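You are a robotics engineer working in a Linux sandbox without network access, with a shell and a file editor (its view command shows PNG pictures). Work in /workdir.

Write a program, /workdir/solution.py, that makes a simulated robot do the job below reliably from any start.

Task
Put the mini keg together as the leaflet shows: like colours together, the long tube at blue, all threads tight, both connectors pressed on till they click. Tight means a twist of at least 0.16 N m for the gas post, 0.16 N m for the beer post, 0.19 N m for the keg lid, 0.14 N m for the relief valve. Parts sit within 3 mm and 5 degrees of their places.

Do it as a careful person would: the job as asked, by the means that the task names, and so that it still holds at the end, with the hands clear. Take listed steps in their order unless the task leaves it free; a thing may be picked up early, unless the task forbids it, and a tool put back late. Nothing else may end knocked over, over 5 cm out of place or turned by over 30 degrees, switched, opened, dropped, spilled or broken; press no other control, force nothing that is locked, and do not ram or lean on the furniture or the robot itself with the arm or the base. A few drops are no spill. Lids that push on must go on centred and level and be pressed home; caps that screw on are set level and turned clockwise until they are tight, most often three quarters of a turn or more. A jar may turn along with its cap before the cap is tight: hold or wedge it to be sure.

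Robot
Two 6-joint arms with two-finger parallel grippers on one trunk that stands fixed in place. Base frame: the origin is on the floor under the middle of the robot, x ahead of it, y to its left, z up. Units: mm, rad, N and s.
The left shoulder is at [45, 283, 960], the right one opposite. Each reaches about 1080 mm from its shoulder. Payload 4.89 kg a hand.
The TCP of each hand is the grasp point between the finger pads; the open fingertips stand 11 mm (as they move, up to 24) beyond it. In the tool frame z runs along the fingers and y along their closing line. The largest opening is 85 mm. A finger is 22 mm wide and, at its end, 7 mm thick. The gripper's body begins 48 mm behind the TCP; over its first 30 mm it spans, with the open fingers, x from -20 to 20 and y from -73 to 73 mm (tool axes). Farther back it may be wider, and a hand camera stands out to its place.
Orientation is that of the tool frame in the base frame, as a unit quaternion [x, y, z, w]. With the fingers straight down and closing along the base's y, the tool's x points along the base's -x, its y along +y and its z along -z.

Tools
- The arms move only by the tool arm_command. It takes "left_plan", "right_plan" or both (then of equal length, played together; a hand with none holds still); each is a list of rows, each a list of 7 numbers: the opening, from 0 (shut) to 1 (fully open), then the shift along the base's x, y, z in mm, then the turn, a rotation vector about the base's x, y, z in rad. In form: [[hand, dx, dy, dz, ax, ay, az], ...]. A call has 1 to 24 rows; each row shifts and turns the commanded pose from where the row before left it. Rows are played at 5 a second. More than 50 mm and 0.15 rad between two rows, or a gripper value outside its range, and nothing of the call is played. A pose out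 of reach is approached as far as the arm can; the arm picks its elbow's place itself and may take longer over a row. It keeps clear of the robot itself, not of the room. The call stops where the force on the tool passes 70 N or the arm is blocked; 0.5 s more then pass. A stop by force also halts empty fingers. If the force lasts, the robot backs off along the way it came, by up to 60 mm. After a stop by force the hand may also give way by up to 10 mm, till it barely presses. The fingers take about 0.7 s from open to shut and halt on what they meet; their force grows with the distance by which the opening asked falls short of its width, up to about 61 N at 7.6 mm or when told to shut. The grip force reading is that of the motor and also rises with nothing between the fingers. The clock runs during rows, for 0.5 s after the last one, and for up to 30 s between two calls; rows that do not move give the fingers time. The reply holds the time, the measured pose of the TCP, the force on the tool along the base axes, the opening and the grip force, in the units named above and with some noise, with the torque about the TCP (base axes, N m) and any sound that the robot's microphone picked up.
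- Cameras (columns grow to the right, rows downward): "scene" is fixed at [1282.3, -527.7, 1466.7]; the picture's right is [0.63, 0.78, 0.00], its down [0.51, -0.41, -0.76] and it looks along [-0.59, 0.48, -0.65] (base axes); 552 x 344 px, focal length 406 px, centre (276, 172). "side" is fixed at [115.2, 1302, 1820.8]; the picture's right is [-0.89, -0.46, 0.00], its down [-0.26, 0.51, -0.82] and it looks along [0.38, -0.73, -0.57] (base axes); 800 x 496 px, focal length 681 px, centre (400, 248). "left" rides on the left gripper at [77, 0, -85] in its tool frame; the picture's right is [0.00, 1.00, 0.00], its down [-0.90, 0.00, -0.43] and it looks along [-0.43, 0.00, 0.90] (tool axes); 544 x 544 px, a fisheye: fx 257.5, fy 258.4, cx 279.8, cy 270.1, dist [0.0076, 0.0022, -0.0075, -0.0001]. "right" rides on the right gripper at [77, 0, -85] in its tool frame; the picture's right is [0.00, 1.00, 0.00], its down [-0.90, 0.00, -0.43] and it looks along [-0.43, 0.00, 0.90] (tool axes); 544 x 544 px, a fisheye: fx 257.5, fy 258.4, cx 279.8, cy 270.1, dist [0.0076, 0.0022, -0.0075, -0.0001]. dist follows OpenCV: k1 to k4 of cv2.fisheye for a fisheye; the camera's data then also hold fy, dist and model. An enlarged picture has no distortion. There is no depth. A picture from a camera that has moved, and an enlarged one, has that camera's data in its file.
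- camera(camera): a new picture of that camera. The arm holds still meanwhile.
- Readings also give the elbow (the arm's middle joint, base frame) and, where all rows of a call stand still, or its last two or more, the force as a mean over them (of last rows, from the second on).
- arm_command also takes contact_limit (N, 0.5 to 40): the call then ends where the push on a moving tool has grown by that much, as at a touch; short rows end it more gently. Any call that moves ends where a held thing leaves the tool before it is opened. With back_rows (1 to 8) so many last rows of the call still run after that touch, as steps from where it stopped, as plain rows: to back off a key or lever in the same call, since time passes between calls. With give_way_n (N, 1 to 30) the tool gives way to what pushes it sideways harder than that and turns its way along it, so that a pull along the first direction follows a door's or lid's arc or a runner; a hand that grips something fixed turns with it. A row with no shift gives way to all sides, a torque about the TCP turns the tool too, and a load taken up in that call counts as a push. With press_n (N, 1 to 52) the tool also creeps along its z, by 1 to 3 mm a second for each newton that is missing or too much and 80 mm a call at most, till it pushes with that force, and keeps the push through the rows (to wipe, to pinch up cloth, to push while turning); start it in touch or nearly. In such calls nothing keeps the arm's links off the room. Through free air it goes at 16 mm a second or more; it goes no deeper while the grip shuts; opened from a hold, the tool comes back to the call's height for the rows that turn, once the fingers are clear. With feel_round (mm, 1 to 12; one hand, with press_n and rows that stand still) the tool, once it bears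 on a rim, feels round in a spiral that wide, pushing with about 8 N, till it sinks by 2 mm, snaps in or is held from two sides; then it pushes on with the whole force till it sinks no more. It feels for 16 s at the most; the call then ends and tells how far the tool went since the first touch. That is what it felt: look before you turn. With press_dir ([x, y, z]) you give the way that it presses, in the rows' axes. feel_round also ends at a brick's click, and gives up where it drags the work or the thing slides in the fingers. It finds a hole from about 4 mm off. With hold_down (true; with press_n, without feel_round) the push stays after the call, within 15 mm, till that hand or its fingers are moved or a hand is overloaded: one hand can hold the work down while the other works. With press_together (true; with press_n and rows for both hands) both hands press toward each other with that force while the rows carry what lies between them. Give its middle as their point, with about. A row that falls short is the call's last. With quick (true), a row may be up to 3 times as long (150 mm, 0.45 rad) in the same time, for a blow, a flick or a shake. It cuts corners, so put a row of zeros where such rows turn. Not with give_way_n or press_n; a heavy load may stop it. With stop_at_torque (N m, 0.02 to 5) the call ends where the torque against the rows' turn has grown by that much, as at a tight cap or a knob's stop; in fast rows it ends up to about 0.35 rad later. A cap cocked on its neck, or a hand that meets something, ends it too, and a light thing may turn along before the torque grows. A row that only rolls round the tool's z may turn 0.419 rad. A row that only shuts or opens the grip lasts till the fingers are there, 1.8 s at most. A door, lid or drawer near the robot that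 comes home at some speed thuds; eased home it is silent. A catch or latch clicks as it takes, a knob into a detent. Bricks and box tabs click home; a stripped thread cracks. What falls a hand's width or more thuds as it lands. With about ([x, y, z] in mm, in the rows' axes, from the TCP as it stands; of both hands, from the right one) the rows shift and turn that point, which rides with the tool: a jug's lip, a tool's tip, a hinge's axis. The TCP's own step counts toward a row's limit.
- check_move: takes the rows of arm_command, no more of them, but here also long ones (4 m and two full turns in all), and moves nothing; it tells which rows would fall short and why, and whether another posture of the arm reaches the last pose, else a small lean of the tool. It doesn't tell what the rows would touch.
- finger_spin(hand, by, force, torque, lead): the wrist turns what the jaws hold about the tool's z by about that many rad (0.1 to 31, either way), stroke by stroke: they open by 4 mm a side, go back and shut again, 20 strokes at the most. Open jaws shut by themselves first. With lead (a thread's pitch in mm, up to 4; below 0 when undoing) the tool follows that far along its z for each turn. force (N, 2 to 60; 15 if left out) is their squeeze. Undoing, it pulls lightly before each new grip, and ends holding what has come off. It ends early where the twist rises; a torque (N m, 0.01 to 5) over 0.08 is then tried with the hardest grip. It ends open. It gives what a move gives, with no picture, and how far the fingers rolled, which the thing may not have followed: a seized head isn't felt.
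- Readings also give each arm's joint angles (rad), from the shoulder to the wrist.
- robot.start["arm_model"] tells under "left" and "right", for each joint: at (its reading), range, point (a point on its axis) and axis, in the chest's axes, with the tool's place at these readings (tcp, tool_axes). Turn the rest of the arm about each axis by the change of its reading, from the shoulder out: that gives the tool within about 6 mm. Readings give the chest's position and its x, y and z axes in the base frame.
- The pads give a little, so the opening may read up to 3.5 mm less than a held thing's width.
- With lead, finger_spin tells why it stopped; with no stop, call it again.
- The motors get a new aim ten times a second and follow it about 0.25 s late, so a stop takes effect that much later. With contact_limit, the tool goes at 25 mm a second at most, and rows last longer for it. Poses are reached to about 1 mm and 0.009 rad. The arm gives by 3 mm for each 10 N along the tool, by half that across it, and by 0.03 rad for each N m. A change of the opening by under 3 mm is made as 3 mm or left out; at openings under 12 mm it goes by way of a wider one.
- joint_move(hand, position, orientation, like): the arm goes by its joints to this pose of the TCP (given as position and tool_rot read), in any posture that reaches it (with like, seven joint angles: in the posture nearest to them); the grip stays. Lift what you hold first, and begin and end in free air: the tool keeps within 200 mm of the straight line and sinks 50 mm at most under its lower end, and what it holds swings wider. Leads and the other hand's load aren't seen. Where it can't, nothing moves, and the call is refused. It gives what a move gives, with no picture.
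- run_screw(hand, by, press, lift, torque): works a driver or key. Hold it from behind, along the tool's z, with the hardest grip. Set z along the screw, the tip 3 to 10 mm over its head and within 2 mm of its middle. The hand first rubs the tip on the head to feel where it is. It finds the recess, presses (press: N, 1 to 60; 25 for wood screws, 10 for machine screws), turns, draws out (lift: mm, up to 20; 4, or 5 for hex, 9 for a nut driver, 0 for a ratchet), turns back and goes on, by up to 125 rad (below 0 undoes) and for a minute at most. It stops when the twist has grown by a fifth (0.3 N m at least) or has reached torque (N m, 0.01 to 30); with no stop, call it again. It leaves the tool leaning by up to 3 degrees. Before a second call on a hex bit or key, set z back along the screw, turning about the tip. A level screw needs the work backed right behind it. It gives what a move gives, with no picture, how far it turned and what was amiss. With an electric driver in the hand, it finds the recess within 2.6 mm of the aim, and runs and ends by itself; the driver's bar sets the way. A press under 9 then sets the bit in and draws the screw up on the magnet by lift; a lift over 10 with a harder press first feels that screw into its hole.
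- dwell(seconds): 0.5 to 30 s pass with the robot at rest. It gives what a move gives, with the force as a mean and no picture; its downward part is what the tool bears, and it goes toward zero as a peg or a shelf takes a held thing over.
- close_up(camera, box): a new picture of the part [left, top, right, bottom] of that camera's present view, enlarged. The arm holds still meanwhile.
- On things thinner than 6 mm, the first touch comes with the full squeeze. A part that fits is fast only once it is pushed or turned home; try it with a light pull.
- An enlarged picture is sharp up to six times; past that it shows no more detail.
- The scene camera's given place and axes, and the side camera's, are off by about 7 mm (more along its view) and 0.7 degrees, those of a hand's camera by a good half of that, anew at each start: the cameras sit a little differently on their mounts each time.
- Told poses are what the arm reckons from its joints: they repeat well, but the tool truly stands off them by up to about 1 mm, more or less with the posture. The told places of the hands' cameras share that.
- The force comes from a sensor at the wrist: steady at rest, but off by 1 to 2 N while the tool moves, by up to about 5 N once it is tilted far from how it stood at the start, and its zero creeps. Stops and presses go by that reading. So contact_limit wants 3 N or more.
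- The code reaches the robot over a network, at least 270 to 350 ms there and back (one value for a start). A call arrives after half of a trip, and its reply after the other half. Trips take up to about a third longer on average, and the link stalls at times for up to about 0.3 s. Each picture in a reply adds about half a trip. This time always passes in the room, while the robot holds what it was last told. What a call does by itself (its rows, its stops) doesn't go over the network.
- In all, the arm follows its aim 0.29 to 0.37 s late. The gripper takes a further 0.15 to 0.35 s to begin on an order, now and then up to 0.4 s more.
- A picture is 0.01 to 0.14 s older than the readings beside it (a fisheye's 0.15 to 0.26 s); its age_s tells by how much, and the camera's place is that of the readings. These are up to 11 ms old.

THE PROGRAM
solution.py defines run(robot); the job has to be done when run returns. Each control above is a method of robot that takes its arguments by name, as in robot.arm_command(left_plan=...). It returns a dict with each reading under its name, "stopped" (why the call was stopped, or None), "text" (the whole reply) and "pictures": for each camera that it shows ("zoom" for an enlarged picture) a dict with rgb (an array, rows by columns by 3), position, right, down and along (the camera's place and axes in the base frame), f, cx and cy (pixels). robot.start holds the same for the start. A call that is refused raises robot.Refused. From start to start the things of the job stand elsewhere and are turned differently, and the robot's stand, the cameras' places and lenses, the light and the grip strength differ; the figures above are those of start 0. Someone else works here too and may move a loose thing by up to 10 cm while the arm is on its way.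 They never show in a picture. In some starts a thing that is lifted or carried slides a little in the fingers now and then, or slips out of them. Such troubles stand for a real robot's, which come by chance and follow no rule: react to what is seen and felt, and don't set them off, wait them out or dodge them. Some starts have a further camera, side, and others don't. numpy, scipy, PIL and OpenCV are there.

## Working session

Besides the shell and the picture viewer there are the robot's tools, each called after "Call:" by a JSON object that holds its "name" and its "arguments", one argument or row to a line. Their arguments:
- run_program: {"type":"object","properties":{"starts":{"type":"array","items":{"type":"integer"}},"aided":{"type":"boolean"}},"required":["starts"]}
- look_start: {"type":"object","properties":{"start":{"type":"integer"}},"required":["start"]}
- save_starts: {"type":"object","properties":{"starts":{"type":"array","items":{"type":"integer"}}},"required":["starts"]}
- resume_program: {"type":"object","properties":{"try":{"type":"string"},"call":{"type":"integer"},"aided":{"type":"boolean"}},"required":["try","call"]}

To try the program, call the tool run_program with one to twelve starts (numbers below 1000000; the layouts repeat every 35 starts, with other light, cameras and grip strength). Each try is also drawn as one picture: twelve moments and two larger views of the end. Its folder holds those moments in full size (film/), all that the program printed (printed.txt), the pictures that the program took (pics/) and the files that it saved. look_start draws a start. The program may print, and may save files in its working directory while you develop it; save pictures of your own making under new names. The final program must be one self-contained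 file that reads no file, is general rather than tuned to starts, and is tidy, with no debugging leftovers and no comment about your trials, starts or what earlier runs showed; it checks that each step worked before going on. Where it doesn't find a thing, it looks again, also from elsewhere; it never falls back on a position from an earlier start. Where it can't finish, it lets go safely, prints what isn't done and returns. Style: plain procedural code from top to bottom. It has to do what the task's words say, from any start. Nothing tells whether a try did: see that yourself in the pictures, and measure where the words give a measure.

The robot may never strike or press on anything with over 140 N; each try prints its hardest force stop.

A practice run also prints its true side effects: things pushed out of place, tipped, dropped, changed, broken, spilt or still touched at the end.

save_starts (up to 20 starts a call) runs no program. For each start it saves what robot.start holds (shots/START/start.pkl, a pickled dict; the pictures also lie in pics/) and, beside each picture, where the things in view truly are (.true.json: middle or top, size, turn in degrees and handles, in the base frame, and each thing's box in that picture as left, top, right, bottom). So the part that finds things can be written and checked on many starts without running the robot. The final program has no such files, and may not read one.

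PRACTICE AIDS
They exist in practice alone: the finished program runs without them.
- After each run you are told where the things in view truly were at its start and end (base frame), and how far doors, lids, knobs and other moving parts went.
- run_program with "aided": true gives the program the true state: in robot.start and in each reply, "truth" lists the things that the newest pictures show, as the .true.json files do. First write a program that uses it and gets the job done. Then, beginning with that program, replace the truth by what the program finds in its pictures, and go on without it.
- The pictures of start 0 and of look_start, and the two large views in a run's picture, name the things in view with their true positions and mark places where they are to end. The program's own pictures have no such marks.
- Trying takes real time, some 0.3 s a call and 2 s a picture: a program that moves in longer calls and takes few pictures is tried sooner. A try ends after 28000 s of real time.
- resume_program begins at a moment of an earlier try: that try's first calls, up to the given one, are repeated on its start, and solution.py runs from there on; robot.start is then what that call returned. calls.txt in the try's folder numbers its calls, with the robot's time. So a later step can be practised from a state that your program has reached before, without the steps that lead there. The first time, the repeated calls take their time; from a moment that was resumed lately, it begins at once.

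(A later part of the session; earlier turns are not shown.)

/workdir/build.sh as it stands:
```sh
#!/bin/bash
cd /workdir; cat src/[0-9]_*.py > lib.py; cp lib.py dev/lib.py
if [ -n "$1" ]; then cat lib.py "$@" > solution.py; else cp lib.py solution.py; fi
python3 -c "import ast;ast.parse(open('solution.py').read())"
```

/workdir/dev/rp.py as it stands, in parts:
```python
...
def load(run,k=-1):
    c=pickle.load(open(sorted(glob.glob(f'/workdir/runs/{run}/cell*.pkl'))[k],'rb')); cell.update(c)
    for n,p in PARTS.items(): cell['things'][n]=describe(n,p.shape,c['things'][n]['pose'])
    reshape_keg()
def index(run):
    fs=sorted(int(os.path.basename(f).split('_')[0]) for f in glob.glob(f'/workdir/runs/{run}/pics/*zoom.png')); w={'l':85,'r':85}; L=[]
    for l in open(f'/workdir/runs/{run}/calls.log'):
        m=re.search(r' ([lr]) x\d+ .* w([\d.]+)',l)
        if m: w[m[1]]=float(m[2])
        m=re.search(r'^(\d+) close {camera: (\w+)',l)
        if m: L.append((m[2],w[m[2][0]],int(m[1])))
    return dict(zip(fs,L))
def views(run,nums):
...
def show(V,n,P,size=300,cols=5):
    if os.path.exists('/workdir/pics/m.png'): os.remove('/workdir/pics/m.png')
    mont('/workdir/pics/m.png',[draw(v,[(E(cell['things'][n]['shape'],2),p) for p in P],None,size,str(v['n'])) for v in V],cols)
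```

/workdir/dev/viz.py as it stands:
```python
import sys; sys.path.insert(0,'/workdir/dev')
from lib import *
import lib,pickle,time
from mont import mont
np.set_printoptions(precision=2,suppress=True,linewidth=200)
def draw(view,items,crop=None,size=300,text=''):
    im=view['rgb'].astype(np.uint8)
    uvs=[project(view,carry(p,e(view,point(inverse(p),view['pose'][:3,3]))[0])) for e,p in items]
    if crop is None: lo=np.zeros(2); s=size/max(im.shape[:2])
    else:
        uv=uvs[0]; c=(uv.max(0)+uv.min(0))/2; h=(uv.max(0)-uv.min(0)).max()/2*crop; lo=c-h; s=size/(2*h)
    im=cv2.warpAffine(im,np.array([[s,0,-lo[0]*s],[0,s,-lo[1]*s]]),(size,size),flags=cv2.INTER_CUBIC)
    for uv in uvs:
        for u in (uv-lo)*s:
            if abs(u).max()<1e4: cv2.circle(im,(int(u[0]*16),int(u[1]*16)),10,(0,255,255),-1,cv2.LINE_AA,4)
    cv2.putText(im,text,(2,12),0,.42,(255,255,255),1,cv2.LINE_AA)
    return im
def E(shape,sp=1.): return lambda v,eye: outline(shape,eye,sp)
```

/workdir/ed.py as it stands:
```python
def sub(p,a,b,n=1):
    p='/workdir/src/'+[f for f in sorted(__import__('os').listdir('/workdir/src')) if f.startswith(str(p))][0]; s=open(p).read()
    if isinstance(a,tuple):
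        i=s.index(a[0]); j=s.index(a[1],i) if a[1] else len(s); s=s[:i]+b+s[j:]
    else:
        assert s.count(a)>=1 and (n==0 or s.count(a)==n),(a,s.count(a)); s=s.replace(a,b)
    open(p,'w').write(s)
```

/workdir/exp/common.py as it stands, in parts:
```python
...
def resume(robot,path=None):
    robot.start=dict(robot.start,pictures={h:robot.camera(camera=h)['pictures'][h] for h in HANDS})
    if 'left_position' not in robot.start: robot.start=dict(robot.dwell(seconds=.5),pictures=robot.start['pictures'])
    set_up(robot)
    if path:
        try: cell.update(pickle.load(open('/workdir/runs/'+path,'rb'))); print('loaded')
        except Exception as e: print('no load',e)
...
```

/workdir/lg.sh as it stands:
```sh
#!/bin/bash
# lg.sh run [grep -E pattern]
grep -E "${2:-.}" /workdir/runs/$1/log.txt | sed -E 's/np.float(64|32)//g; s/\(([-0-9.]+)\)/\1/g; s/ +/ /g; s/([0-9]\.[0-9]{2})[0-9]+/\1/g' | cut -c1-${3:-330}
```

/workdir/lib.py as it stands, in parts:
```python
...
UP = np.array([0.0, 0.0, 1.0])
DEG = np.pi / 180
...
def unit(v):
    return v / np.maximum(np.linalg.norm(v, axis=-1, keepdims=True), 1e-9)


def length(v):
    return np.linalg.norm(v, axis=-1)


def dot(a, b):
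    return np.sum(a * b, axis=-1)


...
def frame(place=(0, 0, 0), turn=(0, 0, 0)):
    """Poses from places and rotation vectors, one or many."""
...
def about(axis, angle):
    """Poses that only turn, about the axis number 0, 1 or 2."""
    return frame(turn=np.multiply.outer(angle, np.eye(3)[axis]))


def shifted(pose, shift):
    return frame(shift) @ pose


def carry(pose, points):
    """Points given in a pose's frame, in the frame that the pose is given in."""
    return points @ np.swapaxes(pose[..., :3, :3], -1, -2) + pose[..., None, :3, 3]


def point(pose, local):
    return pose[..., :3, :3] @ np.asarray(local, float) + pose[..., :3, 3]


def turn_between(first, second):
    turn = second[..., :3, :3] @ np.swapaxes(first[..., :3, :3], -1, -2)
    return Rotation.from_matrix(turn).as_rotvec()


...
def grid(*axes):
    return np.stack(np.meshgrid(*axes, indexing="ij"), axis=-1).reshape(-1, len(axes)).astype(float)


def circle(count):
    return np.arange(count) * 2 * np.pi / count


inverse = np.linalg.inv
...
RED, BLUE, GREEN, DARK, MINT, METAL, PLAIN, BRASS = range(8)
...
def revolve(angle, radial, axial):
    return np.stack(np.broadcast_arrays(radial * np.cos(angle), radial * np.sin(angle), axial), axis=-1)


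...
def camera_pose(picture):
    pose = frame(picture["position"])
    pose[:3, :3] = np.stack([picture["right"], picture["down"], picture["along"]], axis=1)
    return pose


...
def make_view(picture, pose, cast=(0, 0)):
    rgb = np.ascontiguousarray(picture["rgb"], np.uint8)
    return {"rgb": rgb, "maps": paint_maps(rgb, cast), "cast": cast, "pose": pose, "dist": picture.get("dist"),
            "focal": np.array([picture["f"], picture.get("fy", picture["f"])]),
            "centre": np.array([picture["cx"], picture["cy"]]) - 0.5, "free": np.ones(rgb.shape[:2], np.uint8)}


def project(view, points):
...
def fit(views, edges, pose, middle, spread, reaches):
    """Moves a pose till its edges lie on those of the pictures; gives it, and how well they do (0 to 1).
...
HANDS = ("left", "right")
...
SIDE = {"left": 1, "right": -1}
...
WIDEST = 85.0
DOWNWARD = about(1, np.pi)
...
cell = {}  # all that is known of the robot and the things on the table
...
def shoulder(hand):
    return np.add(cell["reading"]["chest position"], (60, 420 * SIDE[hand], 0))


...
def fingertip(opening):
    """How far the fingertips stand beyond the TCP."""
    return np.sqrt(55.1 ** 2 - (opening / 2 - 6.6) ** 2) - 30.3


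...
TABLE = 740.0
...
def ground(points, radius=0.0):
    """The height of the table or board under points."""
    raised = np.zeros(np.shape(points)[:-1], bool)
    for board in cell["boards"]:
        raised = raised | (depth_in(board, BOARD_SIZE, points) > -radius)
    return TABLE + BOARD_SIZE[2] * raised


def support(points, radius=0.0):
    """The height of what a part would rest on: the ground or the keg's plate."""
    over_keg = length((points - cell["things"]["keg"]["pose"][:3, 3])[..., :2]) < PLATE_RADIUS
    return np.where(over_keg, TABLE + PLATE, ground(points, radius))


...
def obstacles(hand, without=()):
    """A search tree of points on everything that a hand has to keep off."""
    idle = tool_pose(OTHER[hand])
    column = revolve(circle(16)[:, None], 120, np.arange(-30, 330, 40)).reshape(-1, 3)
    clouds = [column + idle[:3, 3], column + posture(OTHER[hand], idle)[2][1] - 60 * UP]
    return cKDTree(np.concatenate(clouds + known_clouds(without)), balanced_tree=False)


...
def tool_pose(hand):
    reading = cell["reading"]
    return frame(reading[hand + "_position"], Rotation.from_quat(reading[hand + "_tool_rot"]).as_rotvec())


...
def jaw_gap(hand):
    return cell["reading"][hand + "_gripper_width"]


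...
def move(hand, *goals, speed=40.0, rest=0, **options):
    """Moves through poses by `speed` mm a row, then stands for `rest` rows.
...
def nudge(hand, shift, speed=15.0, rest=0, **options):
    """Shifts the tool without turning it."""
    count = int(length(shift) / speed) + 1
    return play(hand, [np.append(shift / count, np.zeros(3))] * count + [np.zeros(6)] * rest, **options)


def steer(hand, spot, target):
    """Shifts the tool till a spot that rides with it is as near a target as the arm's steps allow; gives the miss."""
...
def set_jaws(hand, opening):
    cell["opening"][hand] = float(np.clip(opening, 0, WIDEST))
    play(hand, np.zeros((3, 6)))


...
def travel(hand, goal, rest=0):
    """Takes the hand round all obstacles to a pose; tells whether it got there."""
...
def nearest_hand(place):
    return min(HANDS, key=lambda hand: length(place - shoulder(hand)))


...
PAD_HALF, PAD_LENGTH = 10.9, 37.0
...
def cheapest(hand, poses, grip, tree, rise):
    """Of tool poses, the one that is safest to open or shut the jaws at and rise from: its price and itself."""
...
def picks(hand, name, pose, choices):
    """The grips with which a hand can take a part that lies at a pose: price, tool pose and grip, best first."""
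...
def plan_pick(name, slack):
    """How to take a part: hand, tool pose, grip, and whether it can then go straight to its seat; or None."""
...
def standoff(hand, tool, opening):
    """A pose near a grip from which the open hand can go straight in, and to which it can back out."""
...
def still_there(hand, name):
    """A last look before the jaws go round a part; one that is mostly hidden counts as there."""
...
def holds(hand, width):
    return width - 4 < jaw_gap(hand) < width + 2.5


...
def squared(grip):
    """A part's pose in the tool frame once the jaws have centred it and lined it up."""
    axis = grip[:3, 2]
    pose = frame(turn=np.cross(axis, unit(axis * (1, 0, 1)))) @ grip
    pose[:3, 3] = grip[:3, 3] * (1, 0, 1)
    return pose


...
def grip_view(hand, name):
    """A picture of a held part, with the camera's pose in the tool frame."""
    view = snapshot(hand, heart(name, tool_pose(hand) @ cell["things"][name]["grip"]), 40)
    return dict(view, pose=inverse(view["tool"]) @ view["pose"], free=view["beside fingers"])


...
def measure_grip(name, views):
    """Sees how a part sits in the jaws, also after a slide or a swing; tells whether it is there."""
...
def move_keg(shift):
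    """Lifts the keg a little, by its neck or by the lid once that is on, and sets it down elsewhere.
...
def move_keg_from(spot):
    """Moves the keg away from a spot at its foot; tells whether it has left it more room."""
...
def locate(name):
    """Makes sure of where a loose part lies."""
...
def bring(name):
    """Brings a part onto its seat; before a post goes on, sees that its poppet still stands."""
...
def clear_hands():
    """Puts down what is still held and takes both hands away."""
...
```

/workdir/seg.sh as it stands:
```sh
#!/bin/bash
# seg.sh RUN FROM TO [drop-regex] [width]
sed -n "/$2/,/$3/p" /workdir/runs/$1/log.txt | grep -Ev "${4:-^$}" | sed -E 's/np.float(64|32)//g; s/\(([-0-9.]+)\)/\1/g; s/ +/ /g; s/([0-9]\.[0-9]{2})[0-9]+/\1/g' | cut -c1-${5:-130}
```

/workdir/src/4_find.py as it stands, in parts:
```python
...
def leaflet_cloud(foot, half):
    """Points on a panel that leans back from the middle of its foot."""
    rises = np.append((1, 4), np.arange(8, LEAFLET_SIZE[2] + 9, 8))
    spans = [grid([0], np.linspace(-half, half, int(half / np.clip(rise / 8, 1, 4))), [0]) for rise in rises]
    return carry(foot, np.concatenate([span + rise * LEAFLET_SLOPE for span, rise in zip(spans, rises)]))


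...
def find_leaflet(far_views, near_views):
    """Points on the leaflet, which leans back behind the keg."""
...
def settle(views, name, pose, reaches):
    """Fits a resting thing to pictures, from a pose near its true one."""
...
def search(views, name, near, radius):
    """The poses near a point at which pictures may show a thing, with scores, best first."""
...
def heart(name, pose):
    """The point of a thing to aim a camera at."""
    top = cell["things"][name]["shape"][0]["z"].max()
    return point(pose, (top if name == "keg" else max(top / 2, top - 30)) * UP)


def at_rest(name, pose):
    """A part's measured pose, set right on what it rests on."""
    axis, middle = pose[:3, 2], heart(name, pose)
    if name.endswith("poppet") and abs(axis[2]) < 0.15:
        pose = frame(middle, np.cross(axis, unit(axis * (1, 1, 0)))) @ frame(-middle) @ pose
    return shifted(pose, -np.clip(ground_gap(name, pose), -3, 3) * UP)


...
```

```bash
cd /workdir && python3 - <<'E'
from ed import sub
sub(4,'[leaflet_cloud(first_views + sum(surveys, []))]','[find_leaflet(first_views, sum(surveys, []))]')
E
./build.sh exp/common.py; cd dev; cat > l4.py <<'E'
from rp import *
for run in sys.argv[1:]:
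    load(run,0); I=index(run); N=list(I)
    # skip calibration pictures
    k=0
    while json.load(open(f'/workdir/runs/{run}/pics/{N[k]:03d}_zoom.json'))['f']>600 or k<4: k+=1
    V=views(run,N[k:k+9]); c=cell['fixtures'][3]; low=c[c[:,2]<742]; d=low[-1]-low[0]
    P0=frame((*low.mean(0)[:2],TABLE),(np.arctan2(d[1],d[0])-np.pi/2)*UP)
    sp=np.array([15,15,1e-3,1e-5,1e-5,.06]); out=[]
    for W in (V[:8],V,[dict(v,rgb=np.dstack([v['maps'][METAL]]*3)) for v in V[:8]]):
        P,m=fit(W,leaflet_edges,P0,np.zeros(3),sp,(25,15,8,4,2)); out.append('%.2f %5.1f %5.1f %4.1f'%(m,*(inverse(P0)@P)[:2,3],turn_between(P0,P)[2]/DEG))
    print(run[-3:],k,int(length(d)),' | '.join(out),flush=True)
E
export OMP_NUM_THREADS=1 OPENBLAS_NUM_THREADS=1; (python3 l4.py $(cd ../runs; ls -d 036_start* 037_start11*) > /tmp/a.txt 2>&1 &  python3 l4.py $(cd ../runs; ls -d 037_start12* 038_start*) > /tmp/b.txt 2>&1; wait); cat /tmp/a.txt /tmp/b.txt
```

```text
100 4 440 0.39  -0.9   2.5 -0.7 | 0.42  -1.1   2.7 -0.7 | 0.35  -1.3   2.7 -0.7
101 4 440 0.33   8.4   3.7  1.7 | 0.38   7.9   4.0  1.7 | 0.38   7.4   2.8  1.7
102 4 440 0.39   7.1   0.5  1.4 | 0.42   6.6   0.7  1.4 | 0.36   6.0   2.5  1.5
103 4 440 0.37   5.0   9.8 -2.4 | 0.40   4.7  12.4 -2.4 | 0.32   5.2   6.4 -2.4
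104 4 440 0.46   3.2  -1.4 -2.4 | 0.47   2.8  -1.2 -2.4 | 0.35   3.0   1.6 -2.4
105 4 440 0.31  11.5  -1.5  0.5 | 0.37  11.3  -0.6  0.5 | 0.33  11.7   5.7  0.6
106 4 440 0.44   6.1   6.1 -1.7 | 0.41   6.7   6.1 -1.6 | 0.39   6.3   6.4 -1.7
107 4 440 0.41   0.2  -3.4  1.7 | 0.42   0.8  -2.3  1.7 | 0.40   0.6  -3.6  1.7
108 4 440 0.36   7.8  -0.6  0.5 | 0.41   7.6   0.9  0.4 | 0.29   7.8  -5.9  0.6
109 4 440 0.37   2.0  -2.4 -2.0 | 0.35   2.1  -2.0 -2.0 | 0.33   1.7  -1.6 -1.9
110 4 440 0.23   5.3  -4.3  2.9 | 0.29   4.9  -1.4  3.0 | 0.17   4.5   1.6  3.0
111 4 440 0.33   4.7  -1.1  1.8 | 0.32   4.9  -1.6  1.8 | 0.37   4.3 -13.5  1.8
112 4 439 0.45   2.3  -3.1 -2.0 | 0.42   2.2  -2.2 -2.0 | 0.48   2.8  -3.0 -2.0
113 4 440 0.42  -5.4  -7.6 -2.3 | 0.44  -3.8  -7.3 -2.3 | 0.43  -5.1  -6.7 -2.2
114 4 440 0.40   5.7   0.1  3.0 | 0.42   4.6  -0.6  2.9 | 0.29   4.9   4.4  3.0
115 4 440 0.39   0.5   0.8 -0.6 | 0.41  -1.5  -0.6 -0.7 | 0.37   0.1  -1.0 -0.6
116 4 440 0.36   2.9   1.3 -1.6 | 0.39   2.3  -0.1 -1.5 | 0.30   2.9   0.6 -1.5
117 4 440 0.42   6.6   0.7 -0.4 | 0.42   6.3   0.2 -0.4 | 0.41   6.4   0.3 -0.4
118 4 440 0.33  20.7   0.5 -3.7 | 0.36  19.2   3.7 -3.8 | 0.37  19.9  -2.0 -3.7
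119 4 440 0.35   2.3  -0.7 -1.7 | 0.39   1.1   1.8 -1.8 | 0.30   1.1  -6.6 -1.7
120 4 440 0.33  13.0   6.4 -2.3 | 0.35  12.2   7.1 -2.3 | 0.29  12.5   5.8 -2.2
121 4 440 0.38   5.6   0.2  0.8 | 0.38   6.0  -0.2  0.9 | 0.36   5.2  -3.0  0.8
122 4 440 0.18  -7.2  -6.2  0.3 | 0.15  -4.1  -6.0  3.2 | 0.40 -16.2  -4.3 -0.3
123 4 440 0.38   1.3   3.9 -0.3 | 0.43   2.4   3.7 -0.3 | 0.47   1.5   4.0 -0.3
124 4 440 0.41   8.1   2.4 -1.3 | 0.43   8.1   2.2 -1.3 | 0.34   8.3   3.9 -1.3
125 4 440 0.33   8.6  -0.8  2.7 | 0.39   8.3  -2.6  2.7 | 0.31   8.4  -3.8  2.8
126 4 440 0.44  -0.6   8.4  0.2 | 0.43  -0.6   8.2  0.2 | 0.38  -0.9   5.3  0.3
127 4 440 0.40   4.7   8.3 -2.3 | 0.43   4.0   8.0 -2.3 | 0.33   4.6   7.5 -2.3
128 4 439 0.43   2.4  -4.1  0.8 | 0.40   1.9  -3.3  0.7 | 0.34   2.2  -8.1  0.8
129 4 440 0.37   0.1   6.3 -2.7 | 0.41   0.6   7.1 -2.7 | 0.34  -0.8   5.9 -2.7
130 4 440 0.41  -0.2  -0.3 -1.5 | 0.40  -0.4  -0.3 -1.5 | 0.34  -0.2  -1.5 -1.4
131 4 440 0.46   7.5   6.0 -2.8 | 0.46   7.6  10.2 -2.8 | 0.38   7.3   4.2 -2.8
132 4 440 0.43  -1.5  -3.1  0.8 | 0.44  -1.1  -2.7  0.8 | 0.35  -2.0  -3.5  0.8
133 4 440 0.12   3.5   0.4 -3.9 | 0.14   2.8   5.4 -3.6 | 0.32  22.0  -2.4  1.0
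134 4 440 0.39  10.4   1.2 -0.7 | 0.42  11.1   1.9 -0.7 | 0.35  10.0   2.0 -0.7
135 4 440 0.37  -2.5   2.1 -0.6 | 0.40  -3.1   3.0 -0.6 | 0.29  -3.5  -0.2 -0.6
```

```bash
cd /workdir; python3 - <<'E'
from ed import sub
sub(4,('    foot, match = fit(near_views, leaflet_edges','    print("  leaflet"'),'''    spread = np.array([15, 15, 1e-3, 1e-5, 1e-5, 0.06])
    foot, match = max((fit(near_views, leaflet_edges, guess, np.zeros(3), spread, (25, 15, 8, 4, 2))
                       for guess in rough @ frame(grid((-24, -8, 8, 24), [0], [0]))), key=lambda found: found[1])
''')
sub(4,'    cell["leaflet debug"] = foot  # DEBUG\n','')
E
./build.sh exp/common.py; cd dev; cat > l5.py <<'E'
from rp import *
def leaflet(run):
    load(run,0); N=list(index(run)); V=views(run,N[4:12]); F=[]
    for f in glob.glob(f'/workdir/runs/{run}/pics/000_*.json'):
        j=json.load(open(f)); j['rgb']=cv2.imread(f[:-4]+'png')[...,::-1]; F.append(make_view(j,camera_pose(j)))
    return find_leaflet(F,V)
if __name__=='__main__':
    for run in sys.argv[1:]:
        print(run[-3:],end=''); c=leaflet(run)
    print(len(c))
E
export OMP_NUM_THREADS=1 OPENBLAS_NUM_THREADS=1; (python3 l5.py $(cd ../runs; ls -d 036_start* 037_start11*) > /tmp/a.txt 2>&1 &  python3 l5.py $(cd ../runs; ls -d 037_start12* 038_start*) > /tmp/b.txt 2>&1; wait); paste /tmp/a.txt /tmp/b.txt
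```

```text
100  leaflet 0.39 [-0.87  2.43  0.  ] -0.012	120  leaflet 0.33 [13.05  6.37 -0.  ] -0.04
101  leaflet 0.35 [ 8.46  3.06 -0.  ] 0.03	121  leaflet 0.4 [ 5.93 -3.83  0.  ] 0.014
102  leaflet 0.39 [6.38 2.76 0.  ] 0.025	122  leaflet 0.43 [-16.66  -3.27   0.  ] -0.005
103  leaflet 0.35 [ 5.33  8.59 -0.  ] -0.043	123  leaflet 0.41 [ 1.87  3.58 -0.  ] -0.006
104  leaflet 0.46 [ 3.2  -1.43  0.  ] -0.041	124  leaflet 0.39 [7.77 2.4  0.  ] -0.023
105  leaflet 0.31 [11.55 -1.25 -0.  ] 0.01	125  leaflet 0.37 [ 8.5 -6.6  0. ] 0.048
106  leaflet 0.44 [6.17 6.06 0.  ] -0.029	126  leaflet 0.44 [-0.61  8.33  0.  ] 0.004
107  leaflet 0.41 [ 0.1 -3.4  0. ] 0.03	127  leaflet 0.4 [ 4.9   8.66 -0.  ] -0.041
108  leaflet 0.41 [ 8.   -2.23 -0.  ] 0.009	128  leaflet 0.43 [ 2.4  -4.09  0.  ] 0.013
109  leaflet 0.37 [ 2.02 -2.44 -0.  ] -0.035	129  leaflet 0.32 [-3.44  6.86  0.  ] -0.049
110  leaflet 0.25 [ 8.54 -1.02 -0.  ] 0.046	130  leaflet 0.41 [-0.13 -0.37  0.  ] -0.027
111  leaflet 0.33 [ 4.71 -1.13  0.  ] 0.032	131  leaflet 0.47 [7.61 5.96 0.  ] -0.049
112  leaflet 0.44 [ 8.11 -4.62  0.  ] -0.034	132  leaflet 0.41 [-1.16 -2.81  0.  ] 0.014
113  leaflet 0.43 [-5.87 -6.75  0.  ] -0.04	133  leaflet 0.33 [22.61 -5.51 -0.  ] 0.017
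114  leaflet 0.4 [5.78 0.14 0.  ] 0.052	134  leaflet 0.44 [10.97  3.38 -0.  ] -0.013
115  leaflet 0.39 [ 0.51  0.83 -0.  ] -0.011	135  leaflet 0.37 [-2.45  2.2  -0.  ] -0.011
116  leaflet 0.36 [ 2.91  1.44 -0.  ] -0.027	2459
117  leaflet 0.42 [6.63 0.72 0.  ] -0.008	
118  leaflet 0.32 [27.03 -1.41  0.  ] 0.022	
119  leaflet 0.35 [ 2.28 -0.76 -0.  ] -0.03	
2459	
```

```bash
cd /workdir && python3 - <<'E'
from ed import sub
sub(4,'    spread = np.array([15, 15, 1e-3, 1e-5, 1e-5, 0.06])\n    foot, match = max((fit(near_views,','''    without_print = [dict(view, rgb=ndimage.grey_closing(view["rgb"], (5, 5, 1))) for view in near_views]
    spread = np.array([15, 15, 1e-3, 1e-5, 1e-5, 0.06])
    foot, match = max((fit(without_print,''')
E
./build.sh exp/common.py; cd dev; export OMP_NUM_THREADS=1 OPENBLAS_NUM_THREADS=1; (python3 l5.py $(cd ../runs; ls -d 036_start* 037_start11[0-7]) > /tmp/a.txt 2>&1 &  python3 l5.py $(cd ../runs; ls -d 037_start11[89] 037_start12* 038_start*) > /tmp/b.txt 2>&1; wait); paste /tmp/a.txt /tmp/b.txt
```

```text
100  leaflet 0.36 [-0.74  2.47  0.  ] -0.012	118  leaflet 0.31 [26.98 -3.36 -0.  ] 0.022
101  leaflet 0.34 [ 8.62  3.02 -0.  ] 0.03	119  leaflet 0.3 [ 2.49 -2.12 -0.  ] -0.03
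102  leaflet 0.37 [7.08 0.3  0.  ] 0.025	120  leaflet 0.29 [13.07  5.21 -0.  ] -0.04
103  leaflet 0.31 [4.03 5.66 0.  ] -0.041	121  leaflet 0.36 [ 5.9  -3.95  0.  ] 0.014
104  leaflet 0.43 [ 3.58 -1.58  0.  ] -0.041	122  leaflet 0.4 [-16.36  -2.96   0.  ] -0.005
105  leaflet 0.27 [11.62  0.44 -0.  ] 0.009	123  leaflet 0.37 [ 2.07  3.49 -0.  ] -0.005
106  leaflet 0.4 [6.42 6.19 0.  ] -0.029	124  leaflet 0.36 [8.41 4.06 0.  ] -0.023
107  leaflet 0.38 [ 0.22 -3.34  0.  ] 0.03	125  leaflet 0.28 [ 8.9  -1.71 -0.  ] 0.048
108  leaflet 0.36 [ 8.21 -3.91  0.  ] 0.009	126  leaflet 0.4 [-0.23  9.6   0.  ] 0.004
109  leaflet 0.34 [ 2.19 -2.56  0.  ] -0.035	127  leaflet 0.36 [ 5.13  8.68 -0.  ] -0.041
110  leaflet 0.22 [ 8.14 -1.45 -0.  ] 0.047	128  leaflet 0.38 [ 2.61 -4.07  0.  ] 0.013
111  leaflet 0.3 [ 4.96 -1.55  0.  ] 0.032	129  leaflet 0.29 [-0.55  9.46  0.  ] -0.048
112  leaflet 0.4 [ 8.38 -4.57  0.  ] -0.034	130  leaflet 0.36 [ 0.08 -0.2   0.  ] -0.027
113  leaflet 0.35 [-4.58 -7.22  0.  ] -0.039	131  leaflet 0.43 [7.91 6.02 0.  ] -0.049
114  leaflet 0.33 [5.64 0.62 0.  ] 0.052	132  leaflet 0.38 [-1.29 -2.87  0.  ] 0.014
115  leaflet 0.33 [ 0.54  0.07 -0.  ] -0.011	133  leaflet 0.29 [22.62 -0.34 -0.  ] 0.017
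116  leaflet 0.32 [ 3.68  1.39 -0.  ] -0.027	134  leaflet 0.32 [10.59  0.7   0.  ] -0.012
117  leaflet 0.38 [6.85 0.74 0.  ] -0.008	135  leaflet 0.33 [-2.21  2.2  -0.  ] -0.011
2459	2459
```

```bash
cd /workdir; python3 - <<'E'
from ed import sub
sub(4,'LEAFLET_SIZE[1] / 2 + 3) if match > 0.2 else','LEAFLET_SIZE[1] / 2 + 4) if match > 0.18 else')
sub(6,('def take(name, hand, tool, grip):','def squared(grip):'),'''def grasp(name, hand, tool, grip):
    """Shuts the jaws on a part; tells whether it is between them."""
    thing = cell["things"][name]
    start = standoff(hand, tool, grip["opening"])
    set_jaws(hand, grip["opening"])
    if not travel(hand, start, rest=2) or not still_there(hand, name):
        return False
    near = shifted(tool, 0.1 * (start[:3, 3] - tool[:3, 3]))
    tips = fingertip(grip["width"]) * UP
    if move(hand, near, speed=5, contact_limit=8) or steer(hand, tips, point(tool, tips)) > 2:
        move(hand, start, speed=15)
        return False
    set_jaws(hand, grip["width"] - 9)
    print("  gripped", name, jaw_gap(hand), cell["reading"][hand + "_wrist_force"], tool_pose(hand)[:3, 3] - tool[:3, 3])  # DEBUG
    if holds(hand, grip["width"]):
        return True
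    if jaw_gap(hand) < max(grip["width"] - 7, 2):
        thing["not at"].append(heart(name, thing["pose"]))
    set_jaws(hand, max(grip["opening"], jaw_gap(hand) + 6))
    move(hand, start, speed=15)
    return False


def take(name, hand, tool, grip):
    """Grips a part and lifts it; tells whether the hand then holds it."""
    thing = cell["things"][name]
    if not grasp(name, hand, tool, grip):
        return False
    thing.update(grip=squared(inverse(tool_pose(hand)) @ thing["pose"]), width=grip["width"], opening=grip["opening"], pose=None)
    cell.update(held=name, holder=hand)
    nudge(hand, 50 * UP, speed=10, rest=2)
    return holds(hand, grip["width"]) and measure_grip(name, [grip_view(hand, name)])


''')
sub(6,('def shove(name):','def move_keg(shift):'),'''def open_ways(name, others):
    """Directions in which a part can go 36 mm along the ground into the open, each with the room that it then has."""
    thing = cell["things"][name]
    for way in revolve(circle(24), 1, 0):
        path = carry(thing["pose"], thing["cloud"][::4]) + np.arange(0, 37, 6)[:, None, None] * way
        rooms = others.query(path)[0].min(axis=1)
        if np.all(path[1:, :, 2] > support(path[1:]) - 3) and rooms.min() > min(rooms[0], 6) - 1 and rooms[-1] > min(rooms[0] + 8, 20):
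            yield way, min(rooms[-1], 40) - 20 * np.any(path[-1, :, 2] < ground(path[-1], 10) - 3)


def shove(name):
    """Pushes a part some way along the ground with the shut fingers, to where it has most room; tells whether it could."""
    thing = cell["things"][name]
    cloud, middle = carry(thing["pose"], thing["cloud"]), heart(name, thing["pose"])
    hand = nearest_hand(middle)
    tree, others, shut = obstacles(hand), obstacles(hand, [name]), {"width": 0, "opening": 0}
    yaws, tilts = grid(circle(4), (0, 0.6)).T
    options = []
    for (way, room), rise in itertools.product(open_ways(name, others), (2, 5, 11)):
        spot = middle * (1, 1, 0) + (dot(cloud - middle, way).min() - 18) * way + (cloud[:, 2].min() + rise) * UP
        tools = (frame(spot + np.outer(PAD_HALF * tilts, UP)) @ about(2, np.arctan2(way[1], way[0]) + yaws)
                 @ DOWNWARD @ about(1, tilts) @ frame(-fingertip(0) * UP))
        tools = tools[hand_gaps(hand, shifted(tools, 40 * way), shut, others)[0] > 1]
        if len(tools) and spot[2] < cloud[:, 2].max() - 3:
            price, tool = cheapest(hand, tools, shut, tree, 45)
            options.append((price - 0.2 * room + 0.003 * length(spot - shoulder(hand) + 80 * way), tool, way))
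    price, tool, way = min(options, key=lambda option: option[0], default=(np.inf, None, None))
    print("  SHOVE", name, price, way)  # DEBUG
    cell["opening"][hand] = 0
    if price == np.inf or not travel(hand, shifted(tool, 45 * UP), rest=4):
        return False
    if not nudge(hand, -45 * UP, speed=5, contact_limit=6):
        nudge(hand, 40 * way, speed=3, contact_limit=8)
    nudge(hand, 45 * UP - 3 * way)
    return True


def pinch_out(name):
    """Pinches a short lying part by its ends and draws it into the open; tells whether a hand could try that."""
    thing = cell["things"][name]
    options = []
    for hand in HANDS:
        others = obstacles(hand, [name])
        for (price, tool, grip), (way, room) in itertools.product(picks(hand, name, thing["pose"], end_grips(name))[:12], open_ways(name, others)):
            if hand_gaps(hand, shifted(tool, np.outer((0, 12, 24, 36), way)), grip, others).min() > 0.6:
                options.append((price - 0.2 * room, hand, tool, grip, way))
    if not options:
        return False
    price, hand, tool, grip, way = min(options, key=lambda option: option[0])
    print("  PINCH", name, hand, round(price, 1), round(grip["price"], 1), tool[:3, 2], way)  # DEBUG
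    if grasp(name, hand, tool, grip):
        nudge(hand, 36 * way + 0.5 * UP, speed=3, contact_limit=8)
        thing["pose"] = shifted(thing["pose"], (tool_pose(hand) - tool)[:3, 3] * (1, 1, 0))
        set_jaws(hand, grip["opening"])
        move(hand, standoff(hand, tool_pose(hand), jaw_gap(hand)), speed=10)
    return True


''')
sub(5,'def hand_gaps(hand, poses, grip, tree):','''def end_grips(name):
    """Ways to hold a part from end to end with the pads' tips, if it is short enough, in the form that grips gives."""
    width = cell["things"][name]["shape"][0]["z"].max()
    return [{"pose": frame((x, 0, fingertip(width) - depth)) @ about(0, turn) @ frame(-width / 2 * UP), "width": width,
             "opening": width + 10, "tilt": 0, "price": 30 / (min(depth, PAD_HALF - abs(x)) + 3)}
            for x, depth, turn in grid(np.linspace(-10.5, 10.5, 15), (-1, 0, 1, 2, 3, 5, 8), (-np.pi / 2, np.pi / 2)) if width + 10 < WIDEST]


def hand_gaps(hand, poses, grip, tree):''')
sub(9,'"""Frees a part that no hand can grip: takes away a part beside it, pushes it into the open, or moves the keg."""','"""Frees a part that no hand can grip: takes away a part beside it, gets it into the open, or moves the keg."""')
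sub(9,'if not shove(name) and not move_keg_from(spot):','if not (shove(name) or pinch_out(name) or move_keg_from(spot)):')
E
./build.sh exp/common.py; cd dev; cat > l6.py <<'E'
from l5 import *
import time, lib
run='038_start134'; c=leaflet(run); cell['fixtures'][3]=c; n='short tube'; th=cell['things'][n]
for nums in ([117,120],[133,135],[144,146]):
    V=views(run,nums); th['pose']=None
    f=search(V,n,np.array([935,-63,745.]),200 if nums[0]==117 else 65); print(nums,[(round(s,2),heart(n,p).round(1),p[:3,2].round(2)) for s,p in f[:2]], settle(V,n,f[0][1],(1.5,.7))[1])
P=at_rest(n,settle(V,n,f[0][1],(1.5,.7))[0]); th['pose']=P
print('gap',cKDTree(c).query(carry(P,th['cloud']))[0].min())
pickle.dump((c,P),open('/tmp/l6.pkl','wb'))
V=views(run,[117,133,135,144,146]); ims=[]
for v in V:
    im=v['rgb'].copy()
    for u in project(v,c[c[:,2]<742]): cv2.circle(im,tuple(int(x) for x in np.clip(u,-999,2000)),2,(0,255,0),-1)
    ims.append(dict(v,rgb=im))
show(ims,n,[P],400,3)
E
export OMP_NUM_THREADS=1 OPENBLAS_NUM_THREADS=1; python3 l6.py; sed -n 1,40p fake.py
```

```text
  leaflet 0.32 [10.59  0.7   0.  ] -0.012
[117, 120] [(np.float64(0.33), array([931.2, -59. , 744. ]), array([-0.08, -0.99,  0.06])), (np.float64(0.06), array([924.3, -57.9, 762.1]), array([-0.,  0.,  1.]))] 0.4139882638902534
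[133, 135] [(np.float64(0.29), array([929.9, -61.4, 744.6]), array([-0.08, -1.  ,  0.05])), (np.float64(0.01), array([941.3, -90.9, 763. ]), array([-0., -0.,  1.]))] 0.43097830876687787
[144, 146] [(np.float64(0.27), array([933.6, -63.9, 744.8]), array([-0.05, -1.  ,  0.05])), (np.float64(0.03), array([935.3, -59.5, 758.8]), array([-0., -0.,  1.]))] 0.37360123855270444
gap 7.2667524993270325
# smoke test: python3 dev/fake.py RUN/cellNNNN.pkl  (ideal arm, perception stubbed)
import sys,os,pickle,copy; sys.path.insert(0,'/workdir'); os.makedirs('/tmp/fk',exist_ok=True); os.chdir('/tmp/fk')
import solution as S, numpy as np
from scipy.spatial.transform import Rotation as R
saved=pickle.load(open('/workdir/runs/'+sys.argv[1],'rb'))
class Fake:
    class Refused(Exception): pass
    def __init__(s):
        s.start=pickle.load(open('/workdir/shots/0/start.pkl','rb')); s.r={k:v for k,v in s.start.items() if k!='pictures'}; s.r.update(stopped=None,text='heard: snap'); s.t=0
    def arm_command(s,**a):
        for h in S.HANDS:
            rows=a.get(h+'_plan') or []; assert len(rows)<=24
            for r in rows:
                r=np.array(r); assert np.linalg.norm(r[1:4])<=50 and np.linalg.norm(r[4:])<=.15,r
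                s.r[h+'_position']=list(s.r[h+'_position']+r[1:4]); s.r[h+'_tool_rot']=list((R.from_rotvec(r[4:])*R.from_quat(s.r[h+'_tool_rot'])).as_quat())
                w=r[0]*85; near=[x for x in (50,7.7,9.4,17,27.4,57.8,25.2,16,31,25) if abs(max(x-9,0)-w)<.01]; s.r[h+'_gripper_width']=near[0] if near else w
                s.t=(s.t+.1) if abs(r[6]+S.DEG)<1e-6 else 0 if r[1:4].any() else s.t; s.r[h+'_wrist_torque']=[0,0,s.t]
            s.r['time_s']+=len(rows)*.2+.45
        return dict(s.r)
    def finger_spin(s,**a): return dict(s.r,stopped='it turns too hard',**{'fingers rolled':18})
    def dwell(s,**a): return dict(s.r)
    def camera(s,camera): return {'pictures':{camera:s.start['pictures'][camera]}}
    def close_up(s,camera,box):
        p=S.tool_pose(camera)@S.CAMERA_MOUNT
        return {'pictures':{'zoom':dict(rgb=np.full((64,64,3),99,np.uint8),position=p[:3,3],right=p[:3,0],down=p[:3,1],along=p[:3,2],f=99,cx=32,cy=32)}}
def find_everything():
    S.cell.update(boards=saved['boards'],fixtures=saved['fixtures'])
    for n,t in saved['things'].items(): S.cell['things'][n]['pose']=S.cell['things'][n]['last seen']=t['pose']
    return True
def find_again(n,p,*a): S.cell['things'][n]['pose']=p if n=='keg' or S.ground_gap(n,p)>-.6 else S.shifted(p,-S.ground_gap(n,p)*S.UP); return True
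S.fit=lambda views,edges,pose,*a,**k:([edges(v,np.array([100.,50,200])) for v in views[:1]] and pose,.35)
S.calibrate=lambda h:True; S.find_everything=find_everything; S.find_again=find_again; S.still_there=lambda *a:True
_r=S.route
def route(h,g):
    c=_r(h,g); t=S.obstacles(h)
    if c is None: print("NO ROUTE",h,S.tool_pose(h)[:3,3],S.posture(h,S.tool_pose(h))[0],S.strain(h,S.tool_pose(h)),g[:3,3],S.posture(h,g)[0],S.strain(h,g),S.clearance(h,np.stack([S.tool_pose(h),g]),S.jaw_gap(h),t),S.jaw_gap(h))
    return c
S.route=route
_s=S.screw_down
def see(n,tr,st,_o=S.see_on_seat): return _o(n,st[None],st)
```

View /workdir/pics/m.png

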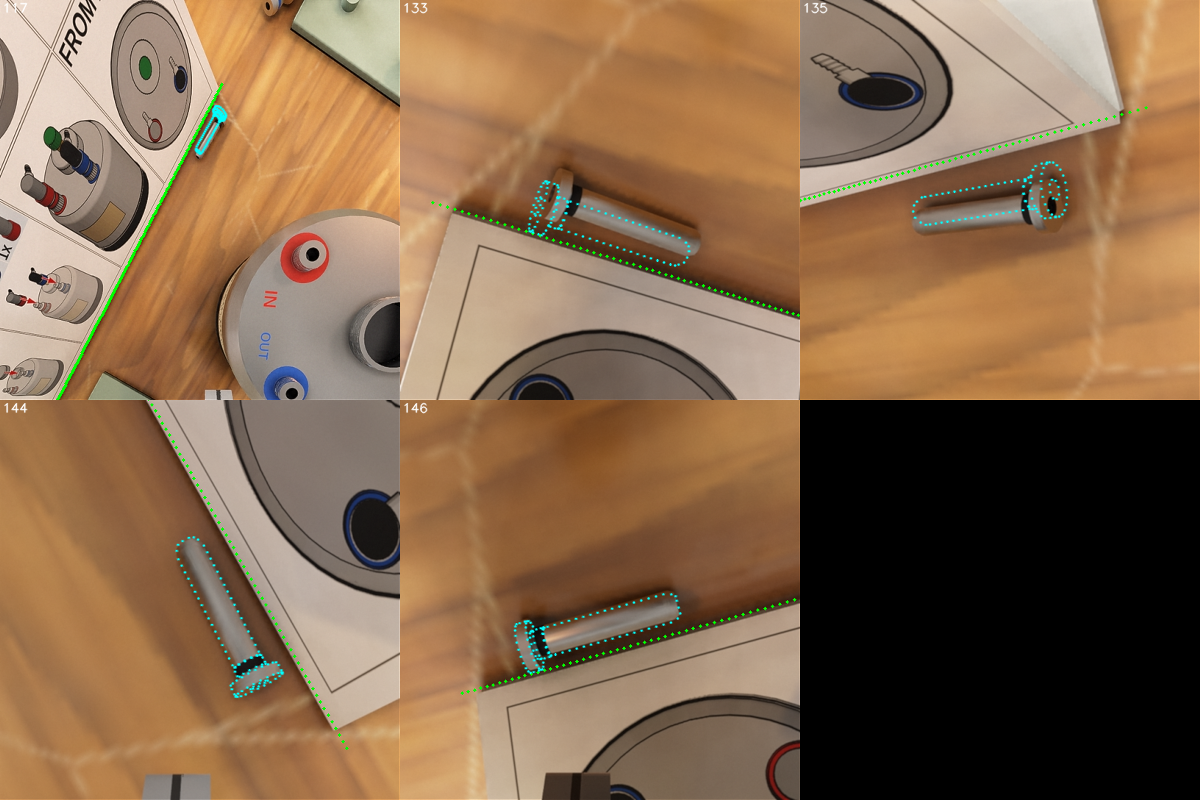

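```bash
cd /workdir; cd dev; cat > l7.py <<'E'
from l5 import *
import time, lib, io, contextlib
rng=np.random.default_rng(int(sys.argv[1]))
start=pickle.load(open('/workdir/shots/0/start.pkl','rb'))
def parked():
    r={k:v for k,v in start.items() if k!='pictures'}; cell['reading']=r
    for h in HANDS: r[h+'_position']=list(shoulder(h)+(380,20*SIDE[h],150))
moved={}
def nudge(h,s,**k):
    if abs(s[2])<1 and length(s)>30: moved['s']=unit(s*(1,1,0))*(36 if s[2] else 29)
lib.nudge=nudge; lib.travel=lambda *a,**k:True; lib.set_jaws=lambda *a:None; lib.move=lambda *a,**k:None; lib.grasp=lambda *a:True
LEAN={'short tube':86,'gas poppet':90,'gas post':101,'valve':90,'gas connector':96,'beer connector':96,'long tube':88.8}
for run in sys.argv[2:]:
    with contextlib.redirect_stdout(io.StringIO()): c=leaflet(run)
    cell['fixtures'][3]=c; low=c[c[:,2]<742]; d=unit(low[-1]-low[0]); F=frame((*low.mean(0)[:2],TABLE),(np.arctan2(d[1],d[0])-np.pi/2)*UP); parked(); nrm=F[:3,:3]@[-.866,0,.5]
    for n in LEAN:
        th=cell['things'][n]; old=th['pose']
        while 1:
            y=rng.uniform(-150,150); P=F@frame((-30,y,0))@about(2,rng.choice([-1,1])*np.pi/2+rng.normal()*.1)@about(1,LEAN[n]*DEG)@about(2,rng.choice([-20,200])*DEG)
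            P=shifted(P,(TABLE-carry(P,th['cloud'])[:,2].min())*UP); g=rng.choice([0,0,4]); P=shifted(P,F[:3,0]*(dot(carry(P,th['cloud'])-F[:3,3],nrm).min()-g)/.866)
            if ground(carry(P,th['cloud'])).max()==TABLE: break
        log=[]; t=time.time()
        for k in range(4):
            th['pose']=P; o=io.StringIO()
            with contextlib.redirect_stdout(o):
                if plan_pick(n,10) or plan_pick(n,4): log.append('PICK'); break
                if shove(n): log.append('shove')
                elif pinch_out(n): log.append('pinch '+o.getvalue().split('PINCH '+n)[1].split('[')[0])
                else: log.append('NONE'); break
            P=shifted(P,moved['s'])
        print(run[-3:],n,heart(n,P).round()[:2],int(length((heart(n,P)-cell['things']['keg']['pose'][:3,3])[:2])),g,log,int(time.time()-t),flush=True); th['pose']=old
E
export OMP_NUM_THREADS=1 OPENBLAS_NUM_THREADS=1; (timeout 550 python3 l7.py 1 038_start134 038_start124 038_start125 > /tmp/a.txt 2>&1 & timeout 550 python3 l7.py 2 038_start126 038_start127 038_start129 > /tmp/b.txt 2>&1; wait); cat /tmp/a.txt /tmp/b.txt
```

```text
134 short tube [940. 128.] 200 4 ['PICK'] 2
134 gas poppet [922.  30.] 173 4 ['pinch  left 8.3 10.0 ', 'PICK'] 5
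134 gas post [935.  97.] 187 4 ['PICK'] 1
134 valve [935. 127.] 195 4 ['PICK'] 1
134 gas connector [916.  23.] 168 0 ['PICK'] 1
134 beer connector [911.  -7.] 173 4 ['PICK'] 1
134 long tube [934. -73.] 226 4 ['PICK'] 3
124 short tube [1054.   35.] 260 0 ['NONE'] 3
124 gas poppet [1033. -169.] 242 0 ['NONE'] 3
124 gas post [1042.  -37.] 230 0 ['NONE'] 6
124 valve [1013.   59.] 234 4 ['pinch  left -2.7 2.8 ', 'PICK'] 8
124 gas connector [1019. -204.] 247 4 ['PICK'] 1
124 beer connector [1046.   -5.] 240 0 ['NONE'] 7
124 long tube [1057.   60.] 273 0 ['NONE'] 2
125 short tube [948. 110.] 212 4 ['pinch  left 4.6 10.0 ', 'PICK'] 5
125 gas poppet [953. 113.] 219 0 ['pinch  left 10.5 15.0 ', 'PICK'] 6
125 gas post [972. 171.] 268 0 ['PICK'] 0
125 valve [1018.  -32.] 252 0 ['PICK'] 3
125 gas connector [990.  91.] 241 0 ['PICK'] 3
125 beer connector [991.  66.] 234 4 ['PICK'] 4
125 long tube [990. -98.] 241 4 ['shove', 'shove', 'shove', 'PICK'] 10
126 short tube [969. -34.] 195 0 ['NONE'] 3
126 gas poppet [987.  73.] 218 0 ['NONE'] 4
126 gas post [961. -52.] 192 0 ['PICK'] 3
126 valve [960. -32.] 186 4 ['PICK'] 3
126 gas connector [968.  16.] 190 4 ['PICK'] 4
126 beer connector [978.  47.] 203 0 ['PICK'] 1
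126 long tube [997. 171.] 272 4 ['PICK'] 1
127 short tube [965.   7.] 169 4 ['pinch  left 5.8 8.8 ', 'shove', 'PICK'] 8
127 gas poppet [ 995. -228.] 188 0 ['NONE'] 4
127 gas post [1017.  -22.] 194 0 ['PICK'] 2
127 valve [1006. -111.] 161 0 ['NONE'] 5
127 gas connector [1007.  -94.] 163 0 ['NONE'] 7
127 beer connector [995. -16.] 178 0 ['PICK'] 4
127 long tube [ 994. -198.] 172 0 ['NONE'] 2
129 short tube [1001. -237.] 351 0 ['shove', 'NONE'] 6
129 gas poppet [951. -27.] 180 4 ['NONE'] 4
129 gas post [ 964. -135.] 250 0 ['PICK'] 0
129 valve [ 979. -252.] 351 0 ['PICK'] 3
129 gas connector [ 958. -280.] 364 0 ['PICK'] 1
129 beer connector [ 965. -177.] 282 0 ['PICK'] 1
129 long tube [1036. -272.] 400 0 ['shove', 'shove', 'NONE'] 8
```

```bash
cd /workdir && cp /tmp/l6.pkl runs/l6.pkl && cat > exp/r5.py <<'E'

def main(robot):
    resume(robot,'038_start134/cell0079.pkl')
    cell['aim']={h:tool_pose(h) for h in HANDS}
    cell['fixtures'][3]=pickle.load(open('/workdir/runs/l6.pkl','rb'))[0]
    n='short tube'
    cell['things'][n].update({'pose':None,'lost at':np.array([850,0,740.])})
    locate(n); print('PLAN',bool(plan_pick(n,10)),bool(plan_pick(n,4)))
    print(pinch_out(n),robot.n)
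    bring(n)
    clear_hands()
def choose(r): return main
E
./build.sh exp/common.py exp/r5.py
```

```text
(no output)
```

Call:
{"name": "resume_program", "arguments": {
  "try": "038_start134",
  "call": 114
}}

```text
start 134: the program ran to its end; ended at 460 s after 86 calls; force stops 0; side effects: none; picture: runs/039_start134/film.png
truly, at the start (base frame, mm): mini keg middle [752.0, 60.0, 817.0], turned 115.0 degrees; short dip tube middle [895.0, 276.0, 770.0], turned 148.0 degrees; poppet middle [743.0, 315.0, 754.0], turned 10.0 degrees; long dip tube middle [870.0, -310.0, 819.0], turned -90.0 degrees; poppet middle [718.0, -219.0, 754.0], turned 83.0 degrees; gas post middle [772.0, 384.0, 763.0], turned 50.0 degrees; gas connector middle [785.0, 244.0, 760.0], turned -146.0 degrees; beer post middle [932.0, -205.0, 753.0], turned -14.0 degrees; beer connector middle [718.0, -286.0, 760.0], turned 110.0 degrees; keg lid middle [670.0, 261.0, 764.0], turned -44.0 degrees; relief valve middle [781.0, -219.0, 762.0], turned 38.0 degrees; gas fitting board middle [787.0, 311.0, 753.0], turned -92.0 degrees; beer fitting board middle [780.0, -270.0, 762.0], turned -90.0 degrees
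truly, at the end (base frame, mm): mini keg middle [752.0, 60.0, 817.0], turned 115.0 degrees; short dip tube middle [804.0, 34.0, 875.0], turned 88.0 degrees; poppet middle [742.0, 315.0, 754.0], turned 10.0 degrees; long dip tube middle [870.0, -310.0, 819.0], turned -90.0 degrees; poppet middle [718.0, -220.0, 754.0], turned 83.0 degrees; gas post middle [776.0, 381.0, 762.0], turned -35.0 degrees; gas connector middle [785.0, 244.0, 760.0], turned -146.0 degrees; beer post middle [932.0, -205.0, 753.0], turned -14.0 degrees; beer connector middle [718.0, -286.0, 760.0], turned 110.0 degrees; keg lid middle [670.0, 261.0, 764.0], turned -44.0 degrees; relief valve middle [781.0, -219.0, 762.0], turned 38.0 degrees; kitchen scale tare button middle [365.0, -664.0, 839.0], slid to -0.0 (shut 0.0, open 2.0); kitchen scale middle [420.0, -750.0, 829.0], turned 180.0 degrees; sponge middle [660.0, -690.0, 836.0], turned 0.0 degrees
truly, parts that move: kitchen scale tare button slides from 0 (shut) to 2 (open) mm: -0 at the start, -0 to -0 on the way, -0 at the end; pizza box inner wall turns from 90 (shut) to 0 (open) degrees: 0 at the start, 0 to 0 on the way, 0 at the end; pizza box wall top turns from 90 (shut) to 0 (open) degrees: -0 at the start, -0 to -0 on the way, -0 at the end
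```

```bash
cd /workdir && ./build.sh exp/common.py; ./lg.sh 039_start134 . 170; ./seg.sh 039_start134 14 34 xxxx 200
```

```text
loaded
 inspect short tube [0.28, 0.03, 0.01] 0.38 [934.47 -63.15 745.42] -0.5
PLAN False True
 PINCH short tube right -0.1 6.0 [ 0.5 -0.07 -0.87] [-1. 0. 0.]
 still there short tube 0.39 1.0 [-0.21 0.05 -0.3 ]
 gripped short tube 42.7 [-0.4, 0.2, 2.7] [ 0.05 -0. -0.22]
True 20
short tube 20 306.4
 inspect short tube [0.29, 0.02, 0.01] 0.4 [898.22 -62.61 744.09] -1.6
 plan right 70 7.7 1.5 True
 still there short tube 0.38 1.0 [ 0. -0.46 -0.12]
 gripped short tube 7.7 [0.5, -0.4, 1.0] [-0.13 -0.23 0.16]
 tip [-0.5 0.22] 0.3 0.07
 in hand short tube 0.36 0.36 [ 0.58 -0.1 0.03] [ 0.02 -0.69 0.05] -0.0
 setting 3.7 70.57
 SET FAILED
 SET FAILED
 DROPPED
short tube 35 344.6
 inspect short tube [0.29, 0.02, 0.01] 0.4 [875.16 -73.43 743.66] -2.2
 plan right -90 7.7 0.6 False
 still there short tube 0.39 1.0 [-0.18 -0.33 -0.78]
 gripped short tube 7.7 [0.6, 0.2, -0.2] [-0.38 0.07 -0.17]
 tip [0.5 0. ] 0.5 0.01
 in hand short tube 0.36 0.37 [ 0.52 -0.27 -0.13] [-0. 0.67 -0.16] 0.0
short tube 54 391.1
 inspect short tube [0.28, 0.05, 0.02] 0.36 [ 799.96 -308.67 754.09] -0.9
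 plan right 70 7.7 1.5 True
 still there short tube 0.41 1.0 [-0.13 -0.34 -0.62]
 gripped short tube 7.7 [0.1, -0.1, 0.3] [ 0.27 -0.35 -0.26]
 tip [ 0. -0.22] 0.21 0.06
 in hand short tube 0.43 0.43 [0.55 0.45 0.42] [-0.21 -0.01 -0.59] -0.0
 setting 3.5 70.15
 tip [0. 0.] 0.41 0.06
 in hand short tube 0.45 0.45 [-0.22 0.34 -0.05] [-0.14 0.02 -0.38] 0.0
 keg 0.38 [0.35 0.13 0.11]
 lowered short tube False 1.0 [-0.05 -0.08 0.04] 0.1
 on seat short tube 0.37 [-0.16 -0.12 0.68] 0.31 [ 0.67 -0.12 -26.19] 0.6 -50.1
 in hand short tube 0.45 0.45 [-0.22 0.34 -0.05] [-0.14 0.02 -0.38] 0.0
 keg 0.38 [0.35 0.13 0.11]
 lowered short tube False 1.0 [-0.05 -0.08 0.04] 0.1
 on seat short tube 0.37 [-0.16 -0.12 0.68] 0.31 [ 0.67 -0.12 -26.19] 0.6 -50.1
```

```bash
cd /workdir && export OMP_NUM_THREADS=1 OPENBLAS_NUM_THREADS=1; timeout 500 python3 dev/fake.py 024_start23/cell0085.pkl 2>&1 | tail -3; tail -2 /tmp/fk/log.txt; cp solution.py dev/sol_040.py
```

```text
  on seat beer connector 0.35 [0. 0. 0.] 0.35 [-0.  0. 24.] 0.2 -0.0
The keg is put together.
sim time 679.7000000000018
tail: cannot open '/tmp/fk/log.txt' for reading: No such file or directory
```

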